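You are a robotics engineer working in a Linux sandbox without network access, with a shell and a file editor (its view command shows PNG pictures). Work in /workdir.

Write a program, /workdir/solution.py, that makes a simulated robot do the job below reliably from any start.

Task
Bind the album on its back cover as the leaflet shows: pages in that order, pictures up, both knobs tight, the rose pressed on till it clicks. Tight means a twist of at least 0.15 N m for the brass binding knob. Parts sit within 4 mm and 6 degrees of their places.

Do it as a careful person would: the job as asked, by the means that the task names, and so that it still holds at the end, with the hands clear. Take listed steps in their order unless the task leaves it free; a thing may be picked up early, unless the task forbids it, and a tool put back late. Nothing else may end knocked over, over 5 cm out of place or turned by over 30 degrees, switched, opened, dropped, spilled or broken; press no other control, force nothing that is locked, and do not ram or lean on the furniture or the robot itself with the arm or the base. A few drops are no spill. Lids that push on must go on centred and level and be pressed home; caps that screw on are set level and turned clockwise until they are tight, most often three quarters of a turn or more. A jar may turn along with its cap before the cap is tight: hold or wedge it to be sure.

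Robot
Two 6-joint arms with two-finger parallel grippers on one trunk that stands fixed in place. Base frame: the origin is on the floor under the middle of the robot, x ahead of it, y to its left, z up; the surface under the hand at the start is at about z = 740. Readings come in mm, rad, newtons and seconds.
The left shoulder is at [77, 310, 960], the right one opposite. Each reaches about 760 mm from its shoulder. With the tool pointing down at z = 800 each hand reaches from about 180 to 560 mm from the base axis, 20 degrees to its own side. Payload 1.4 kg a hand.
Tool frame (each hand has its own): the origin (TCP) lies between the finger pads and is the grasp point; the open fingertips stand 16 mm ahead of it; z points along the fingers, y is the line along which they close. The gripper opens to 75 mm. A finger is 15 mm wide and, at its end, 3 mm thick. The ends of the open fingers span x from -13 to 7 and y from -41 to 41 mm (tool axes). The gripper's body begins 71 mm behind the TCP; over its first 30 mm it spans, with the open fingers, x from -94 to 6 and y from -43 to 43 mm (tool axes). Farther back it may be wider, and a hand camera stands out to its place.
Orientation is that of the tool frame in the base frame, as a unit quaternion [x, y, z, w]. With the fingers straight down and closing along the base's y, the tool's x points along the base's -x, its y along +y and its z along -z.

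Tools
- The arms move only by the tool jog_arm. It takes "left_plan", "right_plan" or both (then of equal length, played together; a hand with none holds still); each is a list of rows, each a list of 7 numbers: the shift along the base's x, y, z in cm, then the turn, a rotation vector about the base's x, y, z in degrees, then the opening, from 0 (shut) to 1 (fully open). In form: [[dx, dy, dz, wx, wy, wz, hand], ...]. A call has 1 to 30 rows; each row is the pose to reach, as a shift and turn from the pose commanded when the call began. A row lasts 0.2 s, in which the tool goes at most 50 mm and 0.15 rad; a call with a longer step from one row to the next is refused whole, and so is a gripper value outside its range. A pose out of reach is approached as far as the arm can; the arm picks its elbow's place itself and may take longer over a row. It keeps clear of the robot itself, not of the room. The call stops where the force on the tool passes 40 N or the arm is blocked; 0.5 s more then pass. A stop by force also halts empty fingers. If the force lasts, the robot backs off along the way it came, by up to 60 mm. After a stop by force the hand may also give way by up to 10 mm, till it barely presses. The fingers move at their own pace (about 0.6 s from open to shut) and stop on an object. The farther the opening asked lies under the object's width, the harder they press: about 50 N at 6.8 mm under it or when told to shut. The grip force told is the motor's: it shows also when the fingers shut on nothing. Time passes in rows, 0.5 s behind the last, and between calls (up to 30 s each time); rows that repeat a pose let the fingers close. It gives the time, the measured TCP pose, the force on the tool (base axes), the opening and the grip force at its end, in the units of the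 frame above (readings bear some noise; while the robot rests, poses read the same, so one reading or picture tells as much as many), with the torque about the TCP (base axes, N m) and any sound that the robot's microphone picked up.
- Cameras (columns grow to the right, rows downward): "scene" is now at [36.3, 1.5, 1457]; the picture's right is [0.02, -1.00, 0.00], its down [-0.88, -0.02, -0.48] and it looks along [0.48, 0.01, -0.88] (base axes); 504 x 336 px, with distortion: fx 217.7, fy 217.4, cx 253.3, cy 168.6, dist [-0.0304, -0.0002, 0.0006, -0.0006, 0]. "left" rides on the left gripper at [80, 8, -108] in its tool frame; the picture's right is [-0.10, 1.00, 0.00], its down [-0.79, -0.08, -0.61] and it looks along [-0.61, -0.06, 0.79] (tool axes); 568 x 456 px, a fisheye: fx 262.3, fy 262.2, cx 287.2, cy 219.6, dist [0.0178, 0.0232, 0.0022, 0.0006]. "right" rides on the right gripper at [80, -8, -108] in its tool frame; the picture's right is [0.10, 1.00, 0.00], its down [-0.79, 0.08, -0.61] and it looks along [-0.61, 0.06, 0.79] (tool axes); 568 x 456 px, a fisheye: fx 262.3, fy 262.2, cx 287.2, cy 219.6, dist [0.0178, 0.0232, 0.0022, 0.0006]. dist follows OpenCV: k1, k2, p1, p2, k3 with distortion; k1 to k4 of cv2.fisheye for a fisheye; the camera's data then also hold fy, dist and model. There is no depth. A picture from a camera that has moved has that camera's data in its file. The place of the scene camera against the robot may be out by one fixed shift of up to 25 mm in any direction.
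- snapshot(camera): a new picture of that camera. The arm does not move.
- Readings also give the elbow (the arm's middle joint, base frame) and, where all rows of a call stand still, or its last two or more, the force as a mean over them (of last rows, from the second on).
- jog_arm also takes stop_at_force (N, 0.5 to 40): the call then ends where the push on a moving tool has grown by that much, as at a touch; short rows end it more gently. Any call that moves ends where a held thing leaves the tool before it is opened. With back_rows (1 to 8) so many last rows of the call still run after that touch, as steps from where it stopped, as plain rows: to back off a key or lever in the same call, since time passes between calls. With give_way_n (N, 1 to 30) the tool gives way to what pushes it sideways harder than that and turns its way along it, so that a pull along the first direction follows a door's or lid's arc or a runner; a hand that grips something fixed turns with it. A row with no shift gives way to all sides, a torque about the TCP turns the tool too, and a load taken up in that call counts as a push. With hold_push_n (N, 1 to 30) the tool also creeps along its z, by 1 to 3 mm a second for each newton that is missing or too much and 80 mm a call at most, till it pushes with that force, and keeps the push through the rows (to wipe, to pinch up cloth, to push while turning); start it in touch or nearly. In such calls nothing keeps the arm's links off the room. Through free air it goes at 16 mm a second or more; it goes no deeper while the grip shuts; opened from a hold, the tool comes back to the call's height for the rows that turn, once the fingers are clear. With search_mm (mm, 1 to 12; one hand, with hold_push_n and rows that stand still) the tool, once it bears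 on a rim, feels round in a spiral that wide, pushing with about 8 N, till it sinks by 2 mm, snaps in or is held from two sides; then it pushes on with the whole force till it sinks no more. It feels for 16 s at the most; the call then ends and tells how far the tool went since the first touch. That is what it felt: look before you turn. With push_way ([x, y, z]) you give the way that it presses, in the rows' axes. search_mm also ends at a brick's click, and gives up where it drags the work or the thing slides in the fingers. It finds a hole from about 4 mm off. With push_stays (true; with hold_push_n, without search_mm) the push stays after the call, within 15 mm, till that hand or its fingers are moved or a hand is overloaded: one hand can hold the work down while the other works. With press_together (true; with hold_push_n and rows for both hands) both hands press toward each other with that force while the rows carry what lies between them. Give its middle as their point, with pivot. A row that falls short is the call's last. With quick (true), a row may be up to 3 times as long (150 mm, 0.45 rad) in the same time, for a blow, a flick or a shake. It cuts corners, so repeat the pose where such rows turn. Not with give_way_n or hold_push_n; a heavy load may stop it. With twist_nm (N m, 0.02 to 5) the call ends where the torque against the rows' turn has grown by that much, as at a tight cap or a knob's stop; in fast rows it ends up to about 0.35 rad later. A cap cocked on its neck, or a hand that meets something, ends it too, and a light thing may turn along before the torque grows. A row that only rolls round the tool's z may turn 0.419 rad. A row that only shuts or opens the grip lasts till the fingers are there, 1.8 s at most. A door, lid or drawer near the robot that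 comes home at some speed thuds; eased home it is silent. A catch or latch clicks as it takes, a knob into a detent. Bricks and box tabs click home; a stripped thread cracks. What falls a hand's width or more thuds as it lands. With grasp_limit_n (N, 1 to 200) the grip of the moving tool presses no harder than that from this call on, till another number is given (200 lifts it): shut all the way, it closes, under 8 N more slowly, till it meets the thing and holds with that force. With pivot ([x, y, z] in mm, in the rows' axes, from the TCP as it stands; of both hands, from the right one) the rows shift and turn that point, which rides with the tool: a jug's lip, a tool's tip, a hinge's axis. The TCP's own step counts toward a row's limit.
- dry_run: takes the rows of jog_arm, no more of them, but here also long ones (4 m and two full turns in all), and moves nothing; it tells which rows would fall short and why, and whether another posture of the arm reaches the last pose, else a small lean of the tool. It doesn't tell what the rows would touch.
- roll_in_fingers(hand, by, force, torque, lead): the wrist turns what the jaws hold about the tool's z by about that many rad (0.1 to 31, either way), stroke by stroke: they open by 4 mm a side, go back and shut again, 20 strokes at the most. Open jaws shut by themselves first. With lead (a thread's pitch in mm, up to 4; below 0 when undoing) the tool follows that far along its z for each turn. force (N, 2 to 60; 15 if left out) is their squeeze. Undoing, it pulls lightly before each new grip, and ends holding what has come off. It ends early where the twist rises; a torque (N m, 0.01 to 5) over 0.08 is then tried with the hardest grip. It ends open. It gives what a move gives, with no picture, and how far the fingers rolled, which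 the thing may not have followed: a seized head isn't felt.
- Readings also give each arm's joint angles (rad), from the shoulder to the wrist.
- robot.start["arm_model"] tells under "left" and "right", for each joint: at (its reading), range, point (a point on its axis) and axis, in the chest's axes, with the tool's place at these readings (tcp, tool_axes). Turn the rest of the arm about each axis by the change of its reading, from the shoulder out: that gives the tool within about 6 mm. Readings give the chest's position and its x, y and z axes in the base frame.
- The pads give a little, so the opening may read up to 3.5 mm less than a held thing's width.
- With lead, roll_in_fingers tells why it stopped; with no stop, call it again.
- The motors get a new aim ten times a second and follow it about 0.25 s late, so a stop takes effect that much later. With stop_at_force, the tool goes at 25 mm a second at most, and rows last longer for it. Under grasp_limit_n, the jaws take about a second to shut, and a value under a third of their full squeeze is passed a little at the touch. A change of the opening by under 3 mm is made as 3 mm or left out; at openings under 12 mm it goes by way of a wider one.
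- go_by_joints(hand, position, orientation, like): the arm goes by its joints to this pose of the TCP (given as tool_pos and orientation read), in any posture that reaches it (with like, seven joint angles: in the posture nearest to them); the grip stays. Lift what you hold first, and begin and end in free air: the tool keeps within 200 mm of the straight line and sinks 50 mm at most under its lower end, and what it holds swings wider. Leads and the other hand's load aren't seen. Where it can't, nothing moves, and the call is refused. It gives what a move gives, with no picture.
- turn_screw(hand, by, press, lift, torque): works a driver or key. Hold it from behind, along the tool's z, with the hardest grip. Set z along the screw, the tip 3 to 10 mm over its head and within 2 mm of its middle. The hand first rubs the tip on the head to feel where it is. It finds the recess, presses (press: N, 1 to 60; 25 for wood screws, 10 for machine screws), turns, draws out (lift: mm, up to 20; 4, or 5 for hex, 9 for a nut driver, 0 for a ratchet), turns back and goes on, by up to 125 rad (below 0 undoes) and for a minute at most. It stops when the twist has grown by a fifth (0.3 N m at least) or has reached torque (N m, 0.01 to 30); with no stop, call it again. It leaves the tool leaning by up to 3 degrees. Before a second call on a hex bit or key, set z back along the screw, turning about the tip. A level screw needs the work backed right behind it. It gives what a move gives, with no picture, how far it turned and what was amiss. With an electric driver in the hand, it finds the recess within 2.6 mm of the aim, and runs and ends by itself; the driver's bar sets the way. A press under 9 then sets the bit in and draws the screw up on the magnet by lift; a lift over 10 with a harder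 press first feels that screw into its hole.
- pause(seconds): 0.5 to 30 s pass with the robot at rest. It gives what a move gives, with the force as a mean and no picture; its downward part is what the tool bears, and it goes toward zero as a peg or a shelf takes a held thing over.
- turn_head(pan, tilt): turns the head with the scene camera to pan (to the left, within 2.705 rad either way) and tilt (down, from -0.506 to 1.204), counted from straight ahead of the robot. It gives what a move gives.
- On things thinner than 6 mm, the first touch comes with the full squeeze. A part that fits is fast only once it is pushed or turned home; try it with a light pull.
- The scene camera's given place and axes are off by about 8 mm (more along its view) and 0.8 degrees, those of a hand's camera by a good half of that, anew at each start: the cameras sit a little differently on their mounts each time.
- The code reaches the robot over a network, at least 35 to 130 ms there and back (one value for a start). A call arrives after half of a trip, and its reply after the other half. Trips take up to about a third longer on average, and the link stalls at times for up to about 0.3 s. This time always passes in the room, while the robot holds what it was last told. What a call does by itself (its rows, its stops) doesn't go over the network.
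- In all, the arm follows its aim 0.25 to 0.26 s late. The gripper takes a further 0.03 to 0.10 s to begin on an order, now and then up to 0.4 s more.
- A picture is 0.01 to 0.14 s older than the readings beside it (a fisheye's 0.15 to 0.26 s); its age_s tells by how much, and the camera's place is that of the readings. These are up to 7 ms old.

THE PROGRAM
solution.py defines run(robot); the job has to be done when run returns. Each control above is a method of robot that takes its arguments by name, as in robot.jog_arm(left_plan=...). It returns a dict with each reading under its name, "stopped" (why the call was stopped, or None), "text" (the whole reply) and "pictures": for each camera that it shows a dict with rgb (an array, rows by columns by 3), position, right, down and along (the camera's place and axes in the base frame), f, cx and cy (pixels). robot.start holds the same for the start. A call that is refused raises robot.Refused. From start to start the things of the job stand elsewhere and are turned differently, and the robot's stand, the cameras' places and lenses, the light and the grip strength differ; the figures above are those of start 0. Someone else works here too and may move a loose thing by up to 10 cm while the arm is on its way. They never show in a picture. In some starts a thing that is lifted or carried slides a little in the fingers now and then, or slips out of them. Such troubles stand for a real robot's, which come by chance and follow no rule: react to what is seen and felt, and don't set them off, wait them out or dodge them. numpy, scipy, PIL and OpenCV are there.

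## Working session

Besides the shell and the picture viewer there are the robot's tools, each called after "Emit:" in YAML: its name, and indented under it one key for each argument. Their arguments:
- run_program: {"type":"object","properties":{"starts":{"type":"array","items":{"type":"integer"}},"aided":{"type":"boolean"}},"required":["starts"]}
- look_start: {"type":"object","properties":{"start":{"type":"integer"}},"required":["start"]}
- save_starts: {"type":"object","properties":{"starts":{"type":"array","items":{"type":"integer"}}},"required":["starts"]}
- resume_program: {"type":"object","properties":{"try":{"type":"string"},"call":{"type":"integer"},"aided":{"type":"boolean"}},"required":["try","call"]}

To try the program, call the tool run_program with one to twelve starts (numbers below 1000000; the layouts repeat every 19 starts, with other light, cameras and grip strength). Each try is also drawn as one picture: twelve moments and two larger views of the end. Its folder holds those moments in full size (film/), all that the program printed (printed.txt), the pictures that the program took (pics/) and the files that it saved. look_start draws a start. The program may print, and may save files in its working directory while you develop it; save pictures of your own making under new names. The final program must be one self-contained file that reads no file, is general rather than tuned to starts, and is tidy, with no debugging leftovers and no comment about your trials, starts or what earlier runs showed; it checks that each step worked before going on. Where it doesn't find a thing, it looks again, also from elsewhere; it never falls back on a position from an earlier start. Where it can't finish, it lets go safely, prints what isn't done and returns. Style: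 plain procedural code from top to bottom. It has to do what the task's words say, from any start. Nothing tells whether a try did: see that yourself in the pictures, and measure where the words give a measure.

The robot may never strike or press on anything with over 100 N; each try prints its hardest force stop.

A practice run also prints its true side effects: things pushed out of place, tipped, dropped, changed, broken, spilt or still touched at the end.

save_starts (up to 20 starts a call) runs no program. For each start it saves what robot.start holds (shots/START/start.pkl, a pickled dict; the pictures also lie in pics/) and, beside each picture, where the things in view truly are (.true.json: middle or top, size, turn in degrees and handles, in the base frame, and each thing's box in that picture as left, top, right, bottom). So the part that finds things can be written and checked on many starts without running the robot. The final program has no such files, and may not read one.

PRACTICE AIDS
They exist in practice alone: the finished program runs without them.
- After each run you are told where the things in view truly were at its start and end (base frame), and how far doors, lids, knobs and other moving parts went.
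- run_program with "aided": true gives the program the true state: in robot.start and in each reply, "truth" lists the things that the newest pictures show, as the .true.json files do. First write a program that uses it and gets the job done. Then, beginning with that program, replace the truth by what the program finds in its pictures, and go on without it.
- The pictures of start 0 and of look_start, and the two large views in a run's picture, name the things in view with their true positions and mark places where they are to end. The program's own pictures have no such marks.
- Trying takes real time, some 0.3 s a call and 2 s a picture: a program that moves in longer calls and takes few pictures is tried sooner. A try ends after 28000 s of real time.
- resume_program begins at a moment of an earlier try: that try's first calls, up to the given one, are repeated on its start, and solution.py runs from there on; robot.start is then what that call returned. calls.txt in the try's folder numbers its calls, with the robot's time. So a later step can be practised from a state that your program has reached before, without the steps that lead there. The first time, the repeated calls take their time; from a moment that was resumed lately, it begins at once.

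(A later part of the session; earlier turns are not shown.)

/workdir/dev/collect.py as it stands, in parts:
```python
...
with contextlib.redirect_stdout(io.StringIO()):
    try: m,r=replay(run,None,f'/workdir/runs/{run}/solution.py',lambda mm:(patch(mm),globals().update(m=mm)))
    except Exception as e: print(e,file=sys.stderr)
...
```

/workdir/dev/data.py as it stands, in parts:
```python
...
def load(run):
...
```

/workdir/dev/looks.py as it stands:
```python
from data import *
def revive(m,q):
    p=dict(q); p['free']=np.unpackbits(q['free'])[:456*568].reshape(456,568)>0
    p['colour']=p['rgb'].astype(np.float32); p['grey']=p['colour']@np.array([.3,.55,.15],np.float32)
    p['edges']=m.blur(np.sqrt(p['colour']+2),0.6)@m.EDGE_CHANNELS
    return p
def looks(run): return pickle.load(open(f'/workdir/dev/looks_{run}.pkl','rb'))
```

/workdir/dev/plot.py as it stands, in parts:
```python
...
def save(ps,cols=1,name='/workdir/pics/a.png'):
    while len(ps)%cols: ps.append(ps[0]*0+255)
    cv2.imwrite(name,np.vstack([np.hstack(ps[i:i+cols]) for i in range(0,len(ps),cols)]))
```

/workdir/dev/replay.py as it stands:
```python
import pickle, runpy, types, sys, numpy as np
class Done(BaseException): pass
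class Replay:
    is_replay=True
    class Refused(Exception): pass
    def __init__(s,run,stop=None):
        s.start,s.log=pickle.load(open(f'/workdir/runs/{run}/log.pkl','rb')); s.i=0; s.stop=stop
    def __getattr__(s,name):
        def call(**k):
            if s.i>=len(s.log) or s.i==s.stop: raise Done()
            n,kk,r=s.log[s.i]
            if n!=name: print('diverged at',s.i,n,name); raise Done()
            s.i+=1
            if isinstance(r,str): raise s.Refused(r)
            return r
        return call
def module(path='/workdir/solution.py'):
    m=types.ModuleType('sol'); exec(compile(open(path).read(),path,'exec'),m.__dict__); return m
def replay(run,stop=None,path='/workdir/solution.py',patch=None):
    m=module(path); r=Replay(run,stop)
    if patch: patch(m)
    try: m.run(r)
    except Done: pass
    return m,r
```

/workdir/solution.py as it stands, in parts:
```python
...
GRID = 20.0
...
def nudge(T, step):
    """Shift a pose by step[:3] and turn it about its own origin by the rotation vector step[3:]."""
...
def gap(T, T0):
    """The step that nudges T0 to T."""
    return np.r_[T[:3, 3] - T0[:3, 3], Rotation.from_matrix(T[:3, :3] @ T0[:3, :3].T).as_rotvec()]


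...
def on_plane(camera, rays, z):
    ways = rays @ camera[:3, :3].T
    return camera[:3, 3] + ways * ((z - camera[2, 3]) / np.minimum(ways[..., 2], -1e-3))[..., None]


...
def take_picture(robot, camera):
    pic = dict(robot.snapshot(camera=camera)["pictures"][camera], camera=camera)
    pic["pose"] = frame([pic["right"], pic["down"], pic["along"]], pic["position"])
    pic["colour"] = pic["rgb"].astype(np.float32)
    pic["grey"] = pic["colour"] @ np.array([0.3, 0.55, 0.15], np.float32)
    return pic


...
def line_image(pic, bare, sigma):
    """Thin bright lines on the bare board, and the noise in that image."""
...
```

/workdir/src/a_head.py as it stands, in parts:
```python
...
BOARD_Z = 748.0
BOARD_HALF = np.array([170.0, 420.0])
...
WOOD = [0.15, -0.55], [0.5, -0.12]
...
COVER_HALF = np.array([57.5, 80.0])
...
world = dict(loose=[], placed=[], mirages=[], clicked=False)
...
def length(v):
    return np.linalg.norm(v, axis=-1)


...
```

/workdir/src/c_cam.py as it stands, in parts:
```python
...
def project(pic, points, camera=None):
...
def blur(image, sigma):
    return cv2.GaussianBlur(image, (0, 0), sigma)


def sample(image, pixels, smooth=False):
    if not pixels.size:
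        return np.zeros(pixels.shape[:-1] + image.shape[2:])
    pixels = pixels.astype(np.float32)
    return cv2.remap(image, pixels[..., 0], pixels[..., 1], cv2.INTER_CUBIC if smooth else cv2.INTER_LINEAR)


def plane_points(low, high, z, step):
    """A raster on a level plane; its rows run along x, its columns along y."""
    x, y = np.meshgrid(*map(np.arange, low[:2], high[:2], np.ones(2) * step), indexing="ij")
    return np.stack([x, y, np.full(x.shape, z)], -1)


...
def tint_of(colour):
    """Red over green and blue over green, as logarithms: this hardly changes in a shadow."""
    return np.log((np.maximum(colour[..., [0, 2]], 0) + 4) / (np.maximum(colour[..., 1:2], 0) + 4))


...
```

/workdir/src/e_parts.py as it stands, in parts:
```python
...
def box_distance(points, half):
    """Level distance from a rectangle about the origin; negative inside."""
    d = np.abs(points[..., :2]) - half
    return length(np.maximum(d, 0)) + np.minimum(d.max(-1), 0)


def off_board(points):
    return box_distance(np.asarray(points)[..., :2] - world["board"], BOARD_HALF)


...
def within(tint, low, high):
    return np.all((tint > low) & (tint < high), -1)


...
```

View /tmp/s.png

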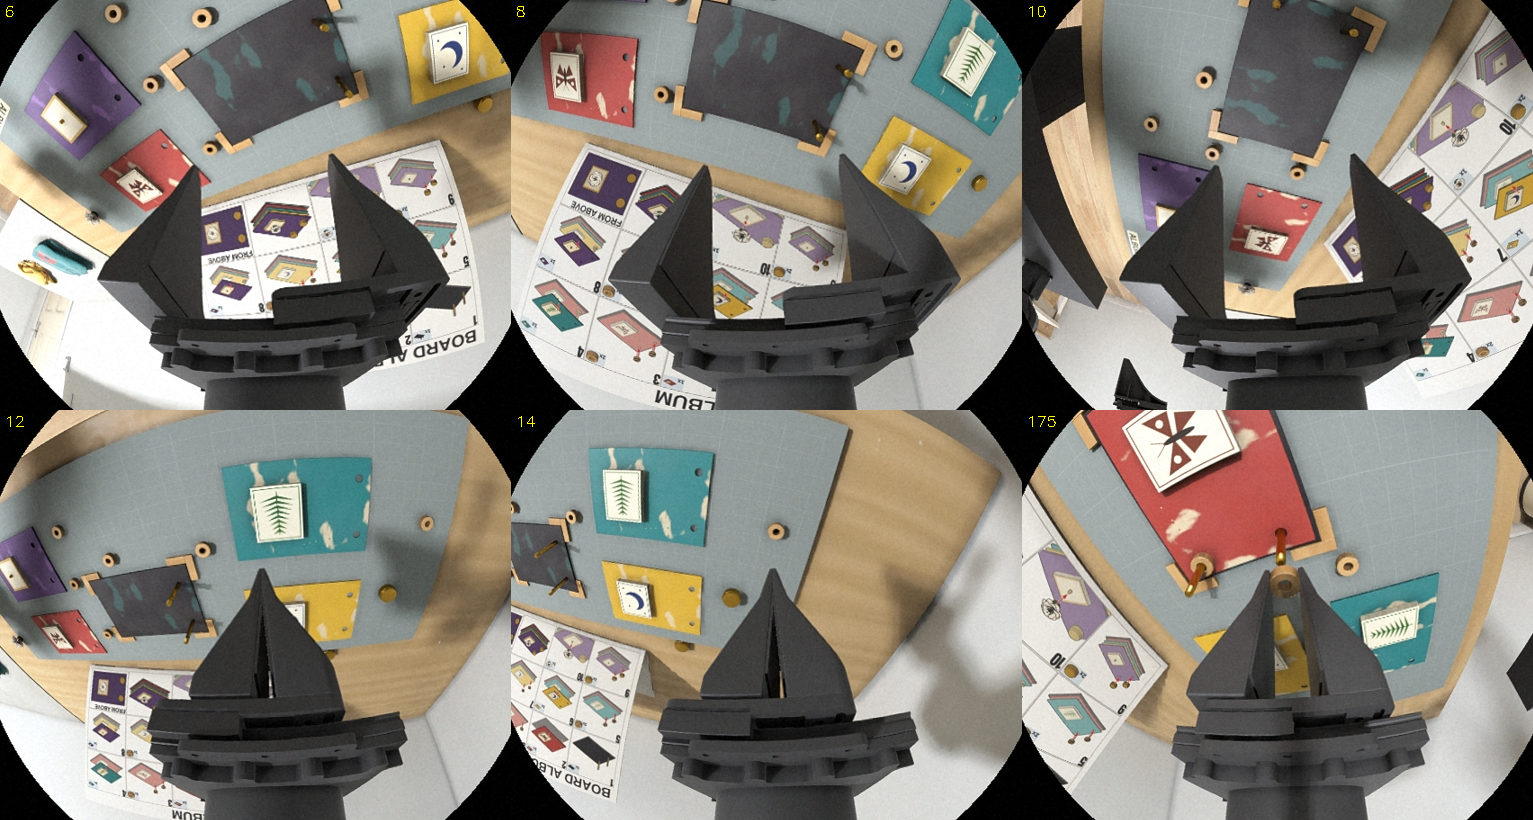

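```bash
cd /workdir/dev; cat > t56.py <<'E'
import sys,cv2
from looks import *
from replay import module
from PIL import Image
m=module(); globals().update({k:v for k,v in m.__dict__.items() if k[0]!='_' and k not in('looks','revive')})
ims=[]
for spec in sys.argv[1:]:
    run,calls=spec.split(':')
    w,L=looks(run); m.world.update(w)
    for c in calls.split(','):
        q=[q for q in L if q['call']>=int(c)][0]; pic=revive(m,q); camera=pic['pose']
        raster = plane_points(world["board"] - BOARD_HALF - 60, world["board"] + BOARD_HALF + 60, BOARD_Z, 2.0)
        pixels, ways = project(pic, raster, camera), camera[:3, 3] - raster
        seen = (sample(pic["free"].astype(np.float32), pixels) > 0.99) & (ways[..., 2] > 0.45 * length(ways))
        colour = sample(blur(pic["colour"], 1), pixels)
        tint = tint_of(colour) - pic["tint"]
        board, wood = seen & (length(tint * [1, 0.6]) < 0.045), seen & within(tint, *WOOD)
        board &= colour[..., 1] > 0.5 * np.median(colour[board, 1])
        im=(colour*seen[...,None]).clip(0,255).astype(np.uint8); im2=im//3; im2[board]=(0,120,255); im2[wood]=(255,160,0)
        for i in (im,im2):
            i[np.abs(off_board(raster))<1.2]=(255,0,0); i[np.abs(box_distance(raster[...,:2]-world['jig'],COVER_HALF))<1.2]=(255,0,0)
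        ims.append(np.vstack([im,im2]))
while len(ims)%3: ims.append(0*ims[0])
Image.fromarray(np.vstack([np.hstack(ims[i:i+3]) for i in range(0,len(ims),3)])).save('/tmp/s.png')
E
python3 t56.py 032_start48:12,14,16,18,121,175
```

```text
(no output)
```

View /tmp/s.png

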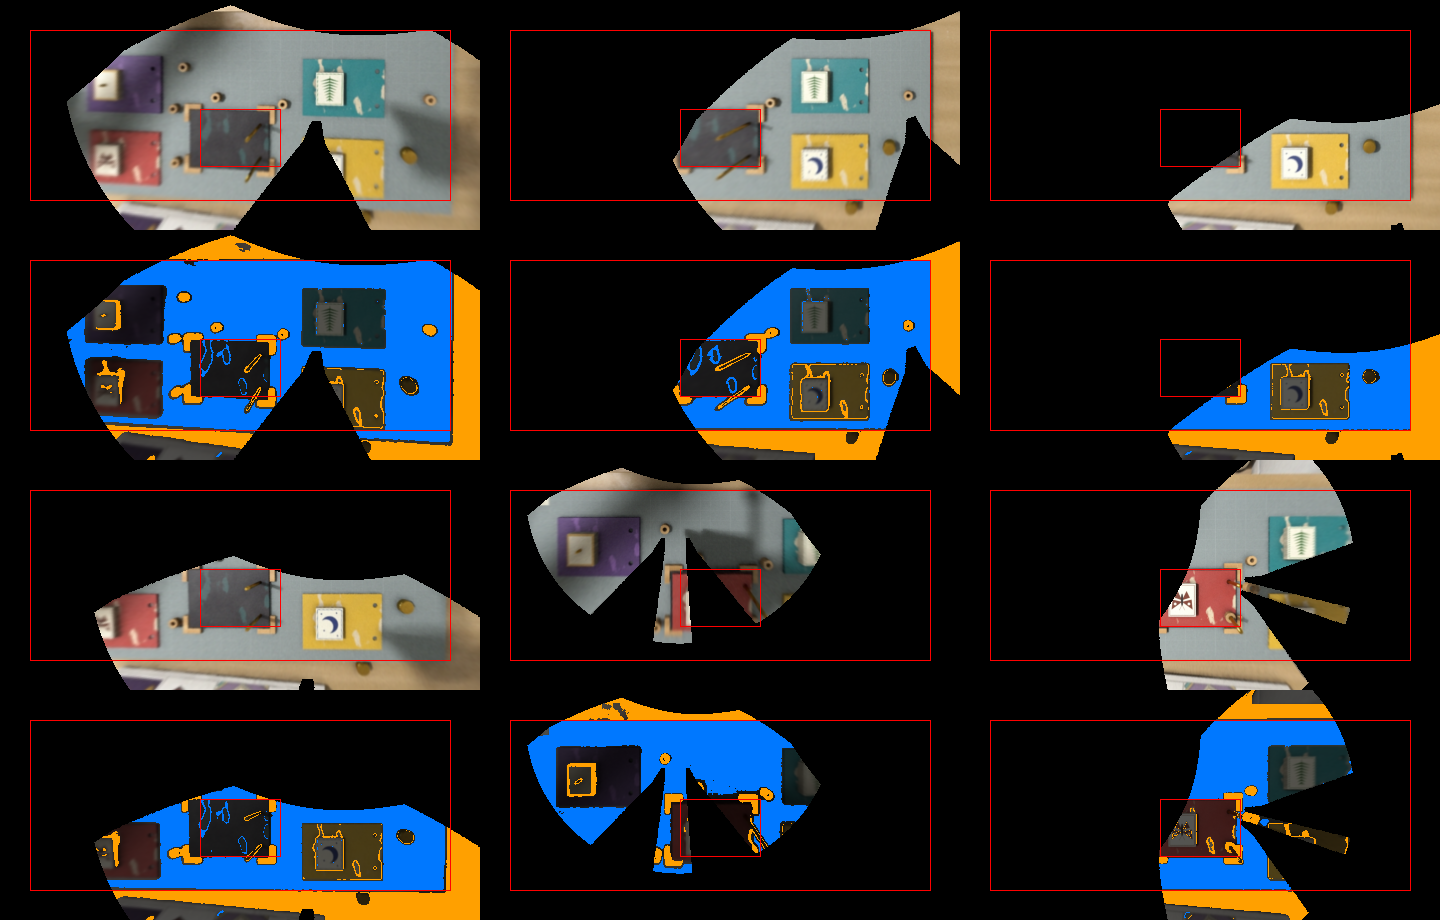

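```bash
cd /workdir/dev; cat > calpics.py <<'E'
"""python3 calpics.py RUN… -> cal_RUN.pkl: start + first 40 calls only (small)"""
import sys,pickle,os
for run in sys.argv[1:]:
    if os.path.exists(f'cal/{run}.pkl'): continue
    st,log=pickle.load(open(f'/workdir/runs/{run}/log.pkl','rb'))
    pickle.dump((st,log[:45]),open(f'cal/{run}.pkl','wb'))
E
mkdir -p cal; for r in ../runs/02[7]_* ../runs/03*; do python3 calpics.py $(basename $r); done; ls cal | wc -l; for r in ../runs/02[7]_* ../runs/03*; do echo $(basename $r) $(grep calibrate $r/trace.txt | awk '{printf "%s/%.0f ", $6,$7}') "|" $(awk '{n=substr($1,2)+0} n<40&&$3=="look"{printf "%.0f ", $4}' $r/trace.txt); done
```

```text
28
027_start19 0.73/31 0.81/31 0.77/31 0.89/26 0.88/24 0.87/24 | 38 36 36 39 25 20 21 27 36 9 41
027_start24 0.76/28 0.9/38 0.85/33 0.83/27 0.74/18 0.83/26 | 40 38 31 31 30 28 23 30 40 45
027_start30 0.85/18 0.9/21 0.7/22 0.78/25 0.72/25 0.78/24 | 23 21 16 17 28 28 33 45 52 51
027_start34 0.87/44 0.88/41 0.73/40 0.82/28 0.7/22 0.84/25 | 53 44 43 50 37 26 24 33 40 48
030_start19 0.72/31 0.81/31 0.77/30 0.89/25 0.87/24 0.86/24 | 39 35 36 39 25 19 23 27 35 26 41
030_start24 0.76/29 0.9/38 0.85/33 0.82/27 0.75/19 0.83/26 | 40 38 30 30 30 28 24 29 40 45
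030_start26 0.81/22 0.91/29 0.65/25 0.76/40 0.7/30 0.87/40 | 28 24 21 24 47 40 35 50 58 54 62
030_start30 0.85/19 0.9/22 0.76/22 0.78/26 0.72/25 0.79/23 | 23 21 17 17 29 29 31 44 52 52
030_start31 0.9/43 0.92/48 0.74/37 0.73/33 0.68/29 0.78/33 | 48 44 38 37 42 44 36 39 65 76
030_start37 0.71/36 0.81/36 0.77/34 0.87/43 0.81/36 0.87/39 | 43 40 32 31 50 42 38 42 46 52
031_start39 0.77/26 0.81/26 0.78/23 0.88/40 0.87/33 0.88/38 | 32 27 25 22 46 34 34 36 59 75
031_start40 0.87/41 0.89/41 0.67/36 0.84/49 0.81/47 0.88/49 | 50 46 43 48 60 47 43 44 73 71
031_start41 0.78/32 0.88/39 0.63/31 0.83/23 0.86/20 0.86/23 | 47 38 31 28 28 20 20 23 34 42
031_start42 0.78/23 0.84/27 0.73/26 0.87/34 0.86/35 0.85/34 | 34 33 28 32 45 36 40 38 58 75
031_start43 0.81/32 0.9/37 0.63/32 0.79/38 0.7/30 0.82/39 | 40 38 33 32 42 37 35 43 55 64
031_start45 0.78/34 0.9/37 0.64/33 0.73/31 0.66/27 0.86/36 | 41 33 27 29 44 37 34 41 50 49 56
032_start46 0.87/41 0.92/45 0.69/43 0.78/26 0.71/23 0.86/25 | 52 47 39 41 34 34 27 28 43 53
032_start47 0.72/31 0.9/31 0.68/33 0.83/28 0.86/23 0.86/34 | 37 34 25 26 38 25 32 39 21 40 29 57
032_start48 0.68/13 0.85/24 0.61/26 0.78/20 0.64/13 0.83/18 | 14 27 17 13 28 20 19 22 31 39
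032_start50 0.9/26 0.89/26 0.72/24 0.74/34 0.72/29 0.81/33 | 31 27 23 24 44 41 38 38 44 47
032_start51 0.81/29 0.92/31 0.69/30 0.78/47 0.79/35 0.88/43 | 35 29 25 26 56 48 38 52 56 61
032_start52 0.65/33 0.87/36 0.87/38 0.78/39 0.76/33 0.88/38 | 45 43 34 33 50 48 39 42 69 82
032_start54 0.75/28 0.91/33 0.66/28 0.81/41 0.74/30 0.89/43 | 34 30 29 23 48 33 38 38 65 80
032_start55 0.65/27 0.85/29 0.78/26 0.79/33 0.74/29 0.77/37 | 30 29 27 26 43 38 32 42 43 55
032_start56 0.67/35 0.83/38 0.64/39 0.88/42 0.88/35 0.88/41 | 43 37 33 35 50 41 37 44 50 45
032_start59 0.78/25 0.88/23 0.71/23 0.86/39 0.88/36 0.88/38 | 31 30 26 31 45 36 34 37 59 71
032_start61 0.68/24 0.86/35 0.8/36 0.88/26 0.85/24 0.9/24 | 47 44 41 43 35 28 28 27 41 48
032_start62 0.76/28 0.91/34 0.85/29 0.78/34 0.67/26 0.81/35 | 37 34 30 27 39 38 31 38 50 59
```

```bash
cd /workdir/dev; cat > cal.py <<'E'
"""replay of get_ready on the first calls of a run"""
import pickle,io,contextlib,numpy as np,sys,glob,os
from replay import *
class Cal(Replay):
    def __init__(s,run,noise=0,seed=0):
        s.start,s.log=pickle.load(open(f'/workdir/dev/cal/{run}.pkl','rb')); s.i=0; s.stop=None
        rng=np.random.default_rng(seed)
        for n,k,r in s.log:
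            if n=='snapshot' and noise:
                p=r['pictures'][k['camera']]; p['rgb']=np.clip(p['rgb']+rng.normal(size=p['rgb'].shape[:2]+(1,))*noise+0.5,0,255).astype(np.uint8)
RUNS=sorted(os.path.basename(f)[:-4] for f in glob.glob('/workdir/dev/cal/*.pkl'))
def ready(run,patch=None,path='/workdir/solution.py',noise=0):
    m=module(path); r=Cal(run,noise); m.bind_album=lambda robot:(_ for _ in ()).throw(Done())
    if patch: patch(m)
    try:
        with contextlib.redirect_stdout(io.StringIO()): m.run(r)
    except Done: pass
    return m,r
E
cat > t57.py <<'E'
from cal import *
import cv2
from PIL import Image
pics=[]
def patch(m):
    f=m.keep_sample
    def k(arm,pic): pics.append((len(m.LOG),dict(pic),dict(arm),)); f(arm,pic)
    m.keep_sample=k
m,r=ready(sys.argv[1],patch); ims=[]
for c,pic,arm in pics:
    if c not in (6,8,10,21,23,25): continue
    raster = m.plane_points(m.world["board"] - m.BOARD_HALF - 60, m.world["board"] + m.BOARD_HALF + 60, m.BOARD_Z, 2.0)
    px=m.project(pic,raster); im=(m.sample(pic['colour']*pic['free'][...,None],px)).clip(0,255).astype(np.uint8)
    im[np.abs(m.off_board(raster))<1.2]=(255,0,0); im[np.abs(m.box_distance(raster[...,:2]-m.world['jig'],m.COVER_HALF))<1.2]=(255,0,0)
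    ims.append(im); print(c,m.gap(pic['pose'],pic['read']@arm['mount'])*m.D6)
Image.fromarray(np.vstack([np.hstack(ims[i:i+3]) for i in range(0,len(ims),3)])).save('/tmp/s.png')
E
python3 t57.py 032_start48
```

```text
6 [-2.69 18.94  8.9   1.58 -0.05  4.19]
8 [-0.66 32.15 -0.05 -0.84 -1.37  4.71]
10 [-11.8   37.35  -1.78  -1.16  -0.69   5.05]
21 [10.28 30.82  0.46 -3.46 -1.72  4.24]
23 [11.95 43.24 -5.21 -1.67 -1.86  4.41]
25 [ 2.99 25.48 -3.4  -5.28 -0.67  3.94]
```

View /tmp/s.png

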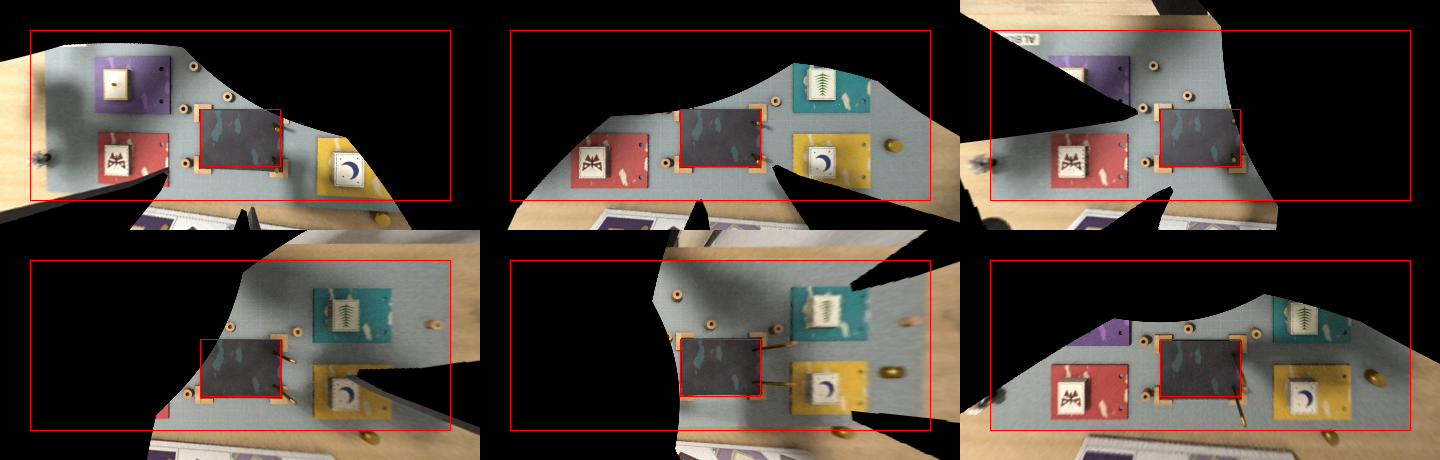

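```bash
cd /workdir/dev; cat > t58.py <<'E'
# references: right poses of the early pictures, relative to the jig
from cal import *
out={}
for run in RUNS[int(sys.argv[1])::2]:
    pics=[]
    def patch(m):
        f=m.keep_sample
        def k(arm,pic): pics.append((len(m.LOG),m.nudge(pic['pose'],-np.r_[m.world['jig'],0]))); f(arm,pic)
        m.keep_sample=k
    m,r=ready(run,patch,f'/workdir/runs/{run}/solution.py'); out[run]=dict(pics)
pickle.dump(out,open(f'calref{sys.argv[1]}.pkl','wb'))
E
(python3 t58.py 0 & python3 t58.py 1; wait); cat > t59.py <<'E'
from cal import *
m0=None
run='032_start48'; got=[]
def patch(m):
    f=m.search_grid_attitude
    def s(pic,arm,camera,bare,span):
        got.append((len(m.LOG),dict(pic),dict(arm),camera,bare,span)); return f(pic,arm,camera,bare,span)
    m.search_grid_attitude=s
m,r=ready(run,patch); globals().update({k:v for k,v in m.__dict__.items() if k[0]!='_' and k!='run'})
import time
for c,pic,arm,camera,bare,span in got[:1]:
    lines, _ = line_image(pic, bare, 1.0)
    spots = on_plane(camera, arm["rays"][bare], BOARD_Z)
    middle = np.average(spots, 0, length(spots - camera[:3, 3]) ** -4)
    raster = plane_points(middle - 128, middle + 127.5, BOARD_Z, 1.0)
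    window = np.exp(-0.5 * (length(raster - middle) / 75) ** 2).astype(np.float32)
    turns, scales = np.meshgrid(np.radians(np.arange(-span, span + 0.1, 0.4)), np.arange(0.87, 1.15, 0.007))
    def squareness(tilt_x, tilt_y):
        tilted = nudge(camera, np.radians([0, 0, 0, tilt_x, tilt_y, 0]))
        image = cv2.copyMakeBorder(sample(lines, project(pic, raster, tilted)) * window, 0, 256, 0, 256, 0)
        spectrum = np.fft.fftshift(length(cv2.dft(image, flags=cv2.DFT_COMPLEX_OUTPUT)))
        score = sum(sample(spectrum, 256 + (512 * order / GRID / scales)[..., None] * np.dstack([np.sin(a), np.cos(a)])) for order in (2, 3, 4) for a in (turns, turns + np.pi / 2))
        best = np.unravel_index(score.argmax(), score.shape)
        return score[best], tilt_x, tilt_y, np.degrees(turns[best]), scales[best]
    t=time.time(); R=np.array([[squareness(a,b) for b in range(-5,4)] for a in range(-5,6)]); print(time.time()-t, c, bare.sum(), middle-camera[:3,3])
    print((R[...,0]/10).round().astype(int)); print(R[...,4].round(2))
E
python3 t59.py
```

```text
0.7792472839355469 6 27072 [  49.6   -60.84 -245.89]
[[234 232 235 243 260 266 242 219 225]
 [239 237 265 282 292 282 252 244 221]
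 [251 271 298 341 359 343 314 270 231]
 [261 289 336 376 402 396 346 298 259]
 [266 310 349 381 408 406 367 325 269]
 [281 314 355 384 399 411 375 317 273]
 [294 329 364 389 411 411 358 329 270]
 [304 333 364 391 412 417 365 317 276]
 [316 340 363 398 421 394 349 314 274]
 [322 344 367 384 394 379 342 306 277]
 [328 339 360 370 378 360 327 307 268]]
[[1.07 1.07 1.08 1.08 1.07 1.07 1.07 1.04 1.02]
 [1.05 1.06 1.07 1.06 1.05 1.05 1.04 1.02 1.02]
 [1.04 1.06 1.06 1.05 1.04 1.04 1.02 1.02 1.  ]
 [1.03 1.05 1.05 1.04 1.03 1.02 1.02 1.01 1.  ]
 [1.05 1.04 1.03 1.03 1.02 1.02 1.01 1.   1.  ]
 [1.03 1.03 1.02 1.02 1.01 1.   1.   1.   0.98]
 [1.02 1.02 1.01 1.   1.   1.   0.99 0.98 0.98]
 [1.01 1.   1.   1.   0.99 0.98 0.98 0.97 0.96]
 [1.   1.   0.99 0.98 0.98 0.98 0.97 0.96 0.95]
 [0.99 0.98 0.98 0.98 0.97 0.97 0.96 0.95 0.95]
 [0.98 0.98 0.97 0.97 0.96 0.96 0.95 0.95 0.95]]
```

```bash
cd /workdir; ls; wc -l src/*; cat build.sh; ls dev | head -100
```

```text
__pycache__
build.sh
dev
lst.py
lst2.py
pics
runs
shots
solution.py
src
start0
  151 src/a_head.py
  263 src/b_arm.py
  313 src/c_cam.py
   92 src/d_setup.py
   45 src/dev.py
  421 src/e_parts.py
  185 src/f_plan.py
  333 src/g_act.py
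  187 src/z_main.py
 1990 total
#!/bin/bash
# ./build.sh MAIN  -> dev build with logging
cd /workdir; cat src/[a-y]_*.py ${1:-src/z_main.py} src/dev.py > solution.py; python3 -m py_compile solution.py
__pycache__
cal
cal.py
calls.py
calpics.py
calref0.pkl
calref1.pkl
collect.py
data.py
ed.py
geo.py
grid.py
kin.py
looks.py
looks_027_start19.pkl
looks_027_start24.pkl
looks_027_start30.pkl
looks_027_start34.pkl
looks_030_start19.pkl
looks_030_start24.pkl
looks_030_start26.pkl
looks_030_start30.pkl
looks_030_start31.pkl
looks_030_start37.pkl
looks_031_start39.pkl
looks_031_start40.pkl
looks_031_start41.pkl
looks_031_start42.pkl
looks_031_start43.pkl
looks_031_start45.pkl
looks_032_start48.pkl
main_probe.py
main_settle.py
main_survey.py
pic.py
pics_007_start0.pkl
pics_007_start12.pkl
pics_007_start18.pkl
pics_007_start5.pkl
plot.py
reg16.pkl
replay.py
rose.pkl
rose2.pkl
rosefit.py
samples.pkl
sheet.py
state.pkl
state.py
state_014_start11_326.pkl
state_016_start11_23.pkl
state_017_start11_54.pkl
state_018_start11_32.pkl
state_020_start11_66.pkl
state_021_start11_16.pkl
state_024_start11_49.pkl
state_027_start34_544.pkl
state_26.pkl
summ.py
t1.py
t10.py
t11.py
t12.py
t13.py
t14.py
t15.py
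t16.py
t17.py
t18.py
t19.py
t2.py
t20.py
t21.py
t22.py
t23.py
t24.py
t25.py
t26.py
t27.py
t28.py
t29.py
t3.py
t30.py
t31.py
t32.py
t33.py
t34.py
t35.py
t36.py
t37.py
t4.py
t40.py
t41.py
t42.py
t43.py
t44.py
t45.py
t46.py
t47.py
t48.py
```

```bash
cd /workdir; cat src/a_head.py src/b_arm.py
```

```text
"""Bind the board album: thread pages and spacer rings on the posts, screw on the knobs, press on the rose.

Lengths are in mm. A pose is a 4x4 matrix. The hand cameras are located on the grid of the project board,
so all things are measured in one frame that does not depend on the arms' readings.
"""
import cv2
import numpy as np
from scipy.optimize import linprog
from scipy.spatial.transform import Rotation

SIDE = {"left": 1, "right": -1}
JOINTS = [0, 1, 3, 4, 5, 6]
STIFFNESS = np.array([80.0, 80, 80, 10, 10, 10])
OPENING = 75.0
TABLE_Z = 740.0
BOARD_Z = 748.0
BOARD_HALF = np.array([170.0, 420.0])
BOARD_FROM_JIG = np.array([-45.0, 0.0])
LABEL_AT, LABEL_HALF = np.array([-152.0, -368.0]), np.array([11.0, 44.0])
GRID = 20.0
WOOD = [0.15, -0.55], [0.5, -0.12]
TRAVEL_Z = 836.0
CLEAR_Z = 818.0
LAG = np.array([0, 0, 2.8])
NEAREST_X = 150.0
LEAFLET_SLOPE = 0.45
UP = np.array([0.0, 0.0, 1.0])
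# Outline of a finger as its camera sees it: tool x, thickness outward from the pad, tool z.
FINGER = np.array([[9.7, 14, -35], [8.8, 6.3, -13.7], [6.9, 2.8, 16], [6.9, 0, 16], [-6.1, 0, 16], [-40.8, 0, -35]])

# Points on the shut fingers, and on the gripper's body and camera, in the tool frame.
FINGER_POINTS = np.array([[x, side * y, z] for z, thick, xs in ((16, 3, (-6, 0, 7)), (8, 4, (-11, 7)), (0, 5, (-17, -4, 8)),
                                                               (-15, 7, (-27, -9, 9)), (-35, 14, (-41, -15, 10)))
                          for x in xs for y in (0.1, thick) for side in (-1, 1)])
BULK_POINTS = np.array([[x, y, -71.0] for x in (-94, -60, -27, 6) for y in (-45, 0, 45)]
                       + [[x, y, z] for x, z in ((58, -100), (80, -98), (100, -112)) for y in (-25, 0, 25)])
GRIP_STYLES = np.array([[pitch, lift] for pitch in (-30, -20, -10, 0, 5, 10, 15, 20, 25, 30, 35, 40) for lift in (0, 2.5)])
RELAY_COST = 6.0

JIG_HALF = np.array([68.0, 91.0])
COVER_HALF = np.array([57.5, 80.0])
COVER_SLAB = 4.0
HOLES = np.array([[32.0, 63.0], [-32.0, 63.0]])
# A post is a shaft with a collar, over which it narrows to its tip. Heights are above the board.
SHAFT_RADIUS, COLLAR_RADIUS, TIP_RADIUS = 2.4, 3.0, 2.0
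COLLAR_Z, POST_TOP = 41.5, 48.5
# A knob starts this high on its thread, which has a lead of 1 mm. It is turned this far as it is set on,
# and in the end to this twist (N m).
THREAD_START, FIRST_TURN, TIGHT = 5.7, 60, 0.24
PLAQUE_AT = np.array([0.0, -25.0])
PLAQUE_HALF = np.array([30.0, 25.0])
STUD_RADIUS = 2.5
# The rose as flat balls: height of the middle, radius and half thickness.
BLOSSOM, ROSE_HEART, ROSE_BASE = (12.7, 19.0, 7.7), (15.0, 6.0, 3.0), (2.8, 7.5, 4.0)
PETAL_TINT, PETAL_SPREAD = np.array([0.11, -0.07]), np.array([0.075, 0.15])
# A part's pose has its origin in the middle of its underside. tint is its colour against the board's.
# ledges are where it can catch on its way down: height above the board, play, and how far it sinks once past.
PAGE = dict(count=1, half=np.array([54.0, 76.0]), slab=3.0, plaque=11.0, height=11.0, hole=4.0, grip_z=4.5, room=22,
            ledges=[(POST_TOP, 2.0, 2), (COLLAR_Z, 1.0, 2)])
PARTS = {
    "red page": dict(PAGE, tint=(0.8, -0.07)),
    "teal page": dict(PAGE, tint=(-0.58, 0.0)),
    "yellow page": dict(PAGE, tint=(0.25, -0.9)),
    "front cover": dict(PAGE, half=COVER_HALF, slab=4.0, plaque=12.0, height=18.0, hole=3.5, grip_z=5.5, tint=(0.29, 0.42),
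                        ledges=[(POST_TOP, 1.5, 2), (COLLAR_Z, 0.5, 2)]),
    "ring": dict(count=6, radius=9.0, height=8.0, rim=(8.9, 0.8, 7.2), bore=(3.5, 7.2, 7.2), grip_z=1.5, room=14, rights_from=45,
                 ledges=[(POST_TOP, 1.6, 2), (COLLAR_Z, 0.6, 2)]),
    "knob": dict(count=2, radius=12.0, height=12.0, rim=(11.5, 0.0, 10.6), grip_z=2.5, room=16, rights_from=45,
                 ledges=[(POST_TOP, 1.3, 0.9)]),
    "rose": dict(count=1, radius=17.5, height=20.0, grip_z=5.0, room=20, rights_from=10, ledges=[(55.0, 2.2, 2.5)]),
}
FLAT_DOUBT = [1.5, 1.5, 0.02, 0.02, 0.02, 0.02]

arms = {}
world = dict(loose=[], placed=[], mirages=[], clicked=False)


class Setback(Exception):
    """A step didn't work and has to be taken up anew."""


TROUBLES = Setback, ValueError, cv2.error


def require(condition, trouble):
    if not condition:
        raise Setback(trouble)


# ---------------------------------------------------------------- poses

def pose(place, yaw=0.0):
    T = np.eye(4)
    T[:3, :3] = Rotation.from_euler("z", yaw, degrees=True).as_matrix()
    T[:3, 3] = place
    return T


def hand_pose(place, yaw, pitch=0.0):
    """Fingers down, leaning by pitch so that they point away from the camera's side."""
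    T = pose(place, yaw)
    T[:3, :3] = T[:3, :3] @ Rotation.from_euler("y", 180 - pitch, degrees=True).as_matrix()
    return T


def nudge(T, step):
    """Shift a pose by step[:3] and turn it about its own origin by the rotation vector step[3:]."""
    N = T.copy()
    N[:3, 3] += step[:3]
    if len(step) == 6:
        N[:3, :3] = Rotation.from_rotvec(step[3:]).as_matrix() @ T[:3, :3]
    return N


def gap(T, T0):
    """The step that nudges T0 to T."""
    return np.r_[T[:3, 3] - T0[:3, 3], Rotation.from_matrix(T[:3, :3] @ T0[:3, :3].T).as_rotvec()]


def apply(T, points):
    return np.asarray(points, float) @ T[:3, :3].T + T[:3, 3]


def inverse(T):
    return np.linalg.inv(T)


def frame(axes, place):
    u, _, vt = np.linalg.svd(np.array(axes, float).T)
    T = np.eye(4)
    T[:3, :3] = u @ vt
    T[:3, 3] = place
    return T


def length(v):
    return np.linalg.norm(v, axis=-1)


def wrap(angle, period=360.0):
    return (angle + period / 2) % period - period / 2


def yaw_of(T):
    return np.degrees(np.arctan2(T[1, 0], T[0, 0]))


def tilt_of(T):
    return np.degrees(np.arccos(np.clip(T[2, 2], -1, 1)))


# ---------------------------------------------------------------- arm model

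def set_up_arm(start, hand):
    model = start["arm_model"][hand]
    chest = np.array(start["chest position"], float)
    axes = np.array(model["axis"])[JOINTS]
    arm = dict(hand=hand, at=np.array(model["at"])[JOINTS], limits=np.array(model["range"])[JOINTS],
               points=np.array(model["point"])[JOINTS] + chest, axes=axes / length(axes)[:, None],
               home=frame(model["tool_axes"], model["tcp"] + chest), opening=OPENING,
               samples=[], errors=0 * ERROR_PRIOR, doubt=np.diag(ERROR_PRIOR ** 2), local=None, load=None, parked=False)
    arm["told_mount"] = arm["mount"] = told_mount(hand)
    measure_links(arm)
    arms[hand] = arm
    note_readings(start)
    arm["command"] = arm["read"]


def told_mount(hand):
    place = np.array([80.0, 8 * SIDE[hand], -108])
    along = np.array([0, 0, -4.0]) - place
    along /= length(along)
    right = np.array([place[1], -place[0], 0]) / -length(place[:2])
    return frame([right, np.cross(along, right), along], place)


def note_readings(reply):
    world["clicked"] |= any(word in str(reply.get("heard")) for word in ("snap", "click"))
    for hand, arm in arms.items():
        T = np.eye(4)
        T[:3, :3] = Rotation.from_quat(reply[hand + "_orientation"]).as_matrix()
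        T[:3, 3] = reply[hand + "_tool_pos"]
        arm.update(read=T, q=np.array(reply[hand + "_joint angles"])[JOINTS], width=reply[hand + "_gripper_width"],
                   force=np.array(reply.get(hand + "_mean force", reply[hand + "_force"])),
                   moment=np.array(reply[hand + "_moment"]))


def kinematics(arm, q):
    """Tool pose, Jacobian and joint places at joint angles q."""
    R, t = np.eye(3), np.zeros(3)
    axes, places = np.empty((6, 3)), np.empty((6, 3))
    turns = Rotation.from_rotvec(arm["axes"] * (q - arm["at"])[:, None]).as_matrix()
    for j, (axis, point, turn) in enumerate(zip(arm["axes"], arm["points"], turns)):
        axes[j], places[j] = R @ axis, R @ point + t
        t = t + R @ (point - turn @ point)
        R = R @ turn
    T = np.eye(4)
    T[:3, :3], T[:3, 3] = R, t
    T = T @ arm["home"]
    return T, np.vstack([np.cross(axes, T[:3, 3] - places).T, axes.T]), places


def measure_links(arm):
    """The arm's links in its own plane, as complex numbers, with the arm pointing ahead and the tool down."""
    q = arm["at"] * [0, 1, 1, 1, 0, 0] + [0, 0, 0, 0, np.pi / 2, 0]
    T, jacobian, _ = kinematics(arm, q)
    q[3] += np.arctan2(T[0, 2], -T[2, 2]) * np.sign(jacobian[4, 3])
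    T, jacobian, places = kinematics(arm, q)
    wrist = np.r_[places[5, :2], places[4, 2]]
    flat = np.vstack([places[:4], wrist])[:, [0, 2]] @ [1, 1j]
    arm.update(square_q=q, square=T[:3, :3], wrist=apply(inverse(T), wrist), shoulder=flat[1] - flat[0].real,
               links=np.diff(flat[1:]), signs=np.sign(jacobian[[5, 4, 4, 4, 3, 5], range(6)]))


def solve_joints(arm, T):
    """Joint angles that put the tool at a pose, or at each of a stack of poses; NaN where it is out of reach."""
    poses = np.reshape(T, (-1, 4, 4))
    wrist = poses[:, :3, :3] @ arm["wrist"] + poses[:, :3, 3]
    out = (wrist[:, :2] - arm["points"][0, :2]) @ [1, 1j]
    facing = Rotation.from_rotvec(-np.angle(out)[:, None] * UP)
    pitch, lean, roll = (facing * Rotation.from_matrix(poses[:, :3, :3] @ arm["square"].T)).as_euler("YXZ").T
    upper, fore, drop = arm["links"]
    span = np.abs(out) + 1j * wrist[:, 2] - drop * np.exp(-1j * pitch) - arm["shoulder"]
    cosine = (np.abs(span) ** 2 - abs(upper) ** 2 - abs(fore) ** 2) / (2 * abs(upper) * abs(fore))
    elbow = np.arccos(np.clip(cosine, -1, 1)) + np.angle(fore / upper)
    shoulder = np.angle((upper + fore * np.exp(-1j * elbow)) / span)
    turns = np.stack([np.angle(out), shoulder, elbow, pitch - shoulder - elbow, lean, roll], 1)
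    q = arm["square_q"] + turns * arm["signs"]
    q[(np.abs(cosine) > 1) | np.any((q < arm["limits"][:, 0]) | (q > arm["limits"][:, 1]), 1)] = np.nan
    return q.reshape(*np.shape(T)[:-2], 6)


# Joint offsets, sag of four joints under gravity, place of the base, what is left of the camera's mounting,
# and shifts that grow with each joint's angle.
ERROR_PRIOR = np.r_[np.radians([1.5, 1, 1, 4, 4, 4]), 0.02, 0.02, 0.05, 0.05, 15, 15, 8, 1, 1, 1, np.radians([0.4] * 3),
                    np.repeat([12, 12, 12, 12, 6, 1], 3)]
ERROR_NOISE = np.r_[0.8, 0.8, 0.8, np.radians([0.2] * 3)]


def error_terms(arm, q):
    """How each error of the arm moves the true tool away from where it is read."""
    T, jacobian, places = kinematics(arm, q)
    lever = np.cross(jacobian[3:].T, apply(T, [-44, 0, -130]) - places)[:, 2] / 1000
    shift = np.eye(6)[:, :3]
    return np.hstack([jacobian, (jacobian * lever)[:, 1:5], shift, np.kron(np.eye(2), T[:3, :3]),
                      np.kron(q - [0, 0.7, 1.2, 1, np.pi / 2, 0], shift)])


def reading_error(arm, q):
    error = error_terms(arm, q) @ arm["errors"]
    if arm["local"] is not None:
        near_q, rest = arm["local"]
        error = error + rest * np.exp(-np.sum((q - near_q) ** 2) / 0.3)
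    return error


def true_tool(arm):
    return nudge(arm["read"], reading_error(arm, arm["q"]))


def command_for(arm, T):
    """The pose to command so that the true tool stands at T, or None where that is out of reach."""
    command = T
    for _ in range(4):
        q = solve_joints(arm, command)
        if np.isnan(q[0]):
            return None
        last, command = command, nudge(T, -reading_error(arm, q))
    return last


def reach_for(arm, T):
    command = command_for(arm, T)
    require(command is not None, "a pose is out of reach")
    return command


def learn_errors(arm):
    """Fit the arm's errors to all camera poses measured so far."""
    information, pull = np.diag(ERROR_PRIOR ** -2), 0
    to_tool = inverse(arm["mount"])
    for q, terms, read, camera in arm["samples"]:
        error = gap(camera @ to_tool, read)
        weighted = terms.T / ERROR_NOISE ** 2
        information, pull = information + weighted @ terms, pull + weighted @ error
    arm["doubt"] = np.linalg.inv(information)
    arm["errors"] = arm["doubt"] @ pull
    arm["local"] = q, error - terms @ arm["errors"]


# ---------------------------------------------------------------- moving

def send(robot, arm, commands, opening=None, **options):
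    """Play commanded poses. Returns whether they were played to the end."""
    if opening is not None:
        arm["opening"] = float(np.clip(opening, 0, OPENING))
    for first in range(0, len(commands), 30):
        part = commands[first:first + 30]
        steps = [gap(T, arm["command"]) for T in part]
        rows = [[float(v) for v in (*(s[:3] / 10), *np.degrees(s[3:]), arm["opening"] / OPENING)] for s in steps]
        reply = robot.jog_arm(**{arm["hand"] + "_plan": rows}, **options)
        note_readings(reply)
        arm["stopped"] = reply["stopped"] or ""
        whole = not arm["stopped"] and "out of reach" not in reply["text"]
        arm["command"] = part[-1] if whole else arm["read"]
        if arm["load"] and ("left the tool" in arm["stopped"] or arm["width"] < arm["load"]["width"] - 6):
            thing, arm["load"] = arm["load"], None
            world["lost"] = thing["kind"], (true_tool(arm) @ thing["in_hand"] @ pose(UP * PARTS[thing["kind"]]["height"] / 2))[:3, 3]
            raise Setback(f"the {thing['kind']} slipped out of the fingers")
        if not whole:
            return False
    return True


def fill_rows(start, poses, stride=45.0):
    """Put poses in between, so that no row is too long."""
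    rows = []
    for T in poses:
        step = gap(T, start)
        count = int(max(length(step[:3]) / stride, length(step[3:]) / 0.14)) + 1
        rows += [nudge(start, step * k / count) for k in range(1, count + 1)]
        start = T
    return rows


def hand_outline(arm):
    """Outer points of the hand and of what it holds, in the tool frame."""
    points = [FINGER_POINTS + np.sign(FINGER_POINTS) * [0, arm["opening"] / 2, 0], BULK_POINTS]
    if arm["load"]:
        for T, half, radius, _ in blocks_of(dict(arm["load"], pose=arm["load"]["in_hand"])):
            points.append(apply(T, [[x, y, 0] * np.r_[half + radius, 0] for x in (-1, 1) for y in (-1, 1)]))
    return np.vstack(points)


def keep_clear(arm, command, wall=True):
    """Raise a commanded pose over the album and draw it back from the leaflet, within the arm's reach."""
    q = solve_joints(arm, command)
    points = apply(nudge(command, reading_error(arm, arm["q"] if np.isnan(q[0]) else q)), hand_outline(arm))
    rise = max(0, CLEAR_Z - points[:, 2].min())
    back = max(0, beyond_leaflet(points + rise * UP).max() + 12) if wall and "board" in world else 0
    command = nudge(command, [-back, 0, rise])
    inward = np.r_[arm["points"][0, :2] - command[:2, 3], 0]
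    for pull in range(0, 60, 5):
        T = nudge(command, inward * pull / length(inward))
        if solve_joints(arm, T)[2] > 0.4:
            return T
    return command


def swing(arm, T0, T1):
    """Poses from T0 to T1 along the joints, no lower than the line between the ends."""
    q0, q1 = solve_joints(arm, np.array([T0, T1]))
    q0 = arm["q"] if np.isnan(q0[0]) else q0
    count = int(max(length(gap(T1, T0)[:3]) / 36, np.abs(q1 - q0).max() / 0.11)) + 1
    poses = [T0]
    for share in np.arange(1, count) / count:
        T = kinematics(arm, q0 + share * (q1 - q0))[0]
        T[2, 3] = max(T[2, 3], T0[2, 3] + share * (T1[2, 3] - T0[2, 3]))
        poses.append(T)
    return poses + [T1]


def travel(robot, arm, T, opening=None):
    """Rise, swing across and sink to the true pose T, with the other arm out of the way. Returns whether it got there."""
    end = command_for(arm, T)
    if end is None:
        return False
    for other in arms.values():
        if other is not arm and not other["parked"] and "board" in world:
            arm["parked"] = True
            park(robot, other)
    arm["parked"] = False
    for _ in range(3):
        start, over = keep_clear(arm, arm["command"], False), keep_clear(arm, end, False)
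        way = [keep_clear(arm, T) for T in swing(arm, start, over)]
        whole = send(robot, arm, fill_rows(arm["command"], [start, *way, over, over, end]), opening)
        lag = gap(arm["read"], arm["command"])
        if arm["stopped"] or whole and length(lag[:3]) < 14 and length(lag[3:]) < 0.035:
            return whole
        arm["command"] = arm["read"]
    return False


def park(robot, arm):
    side = SIDE[arm["hand"]]
    arm["parked"] = travel(robot, arm, hand_pose([270, 430 * side, 960], 20 * side), OPENING)


def slide(robot, arm, step, opening=None, **options):
    """Shift the tool in a straight line from where it is commanded. Returns whether it went all the way."""
    return send(robot, arm, fill_rows(arm["command"], [nudge(arm["command"], step)], 15), opening, **options)


def set_fingers(robot, arm, opening, **options):
    send(robot, arm, [arm["command"]] * 2, opening, **options)


def come_down(robot, arm, command, point, **options):
    """Sink onto a commanded pose, always by the same stroke, so that the joints' friction acts alike each time."""
    out = np.r_[command[:2, 3] - arm["points"][0, :2], 0]
    turn = 0.045 * out / length(out) + 0.03 * UP
    high = nudge(command, 18 * UP)
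    rocked = nudge(high, np.r_[np.cross(turn, high[:3, 3] - apply(high, point)), turn])
    rows = fill_rows(arm["command"], [rocked, rocked] + [nudge(command, z * UP) for z in (18, 12, 7, 3, 0)])
    return send(robot, arm, rows, **options)


def pressing(arm, command, force):
    """The command under which the soft joints press straight down with this force, while the tool stays where it is."""
    q = solve_joints(arm, command)
    T, jacobian, _ = kinematics(arm, arm["q"] if np.isnan(q[0]) else q)
    return nudge(command, jacobian @ (jacobian[2] * -force / 1000 / STIFFNESS))
```

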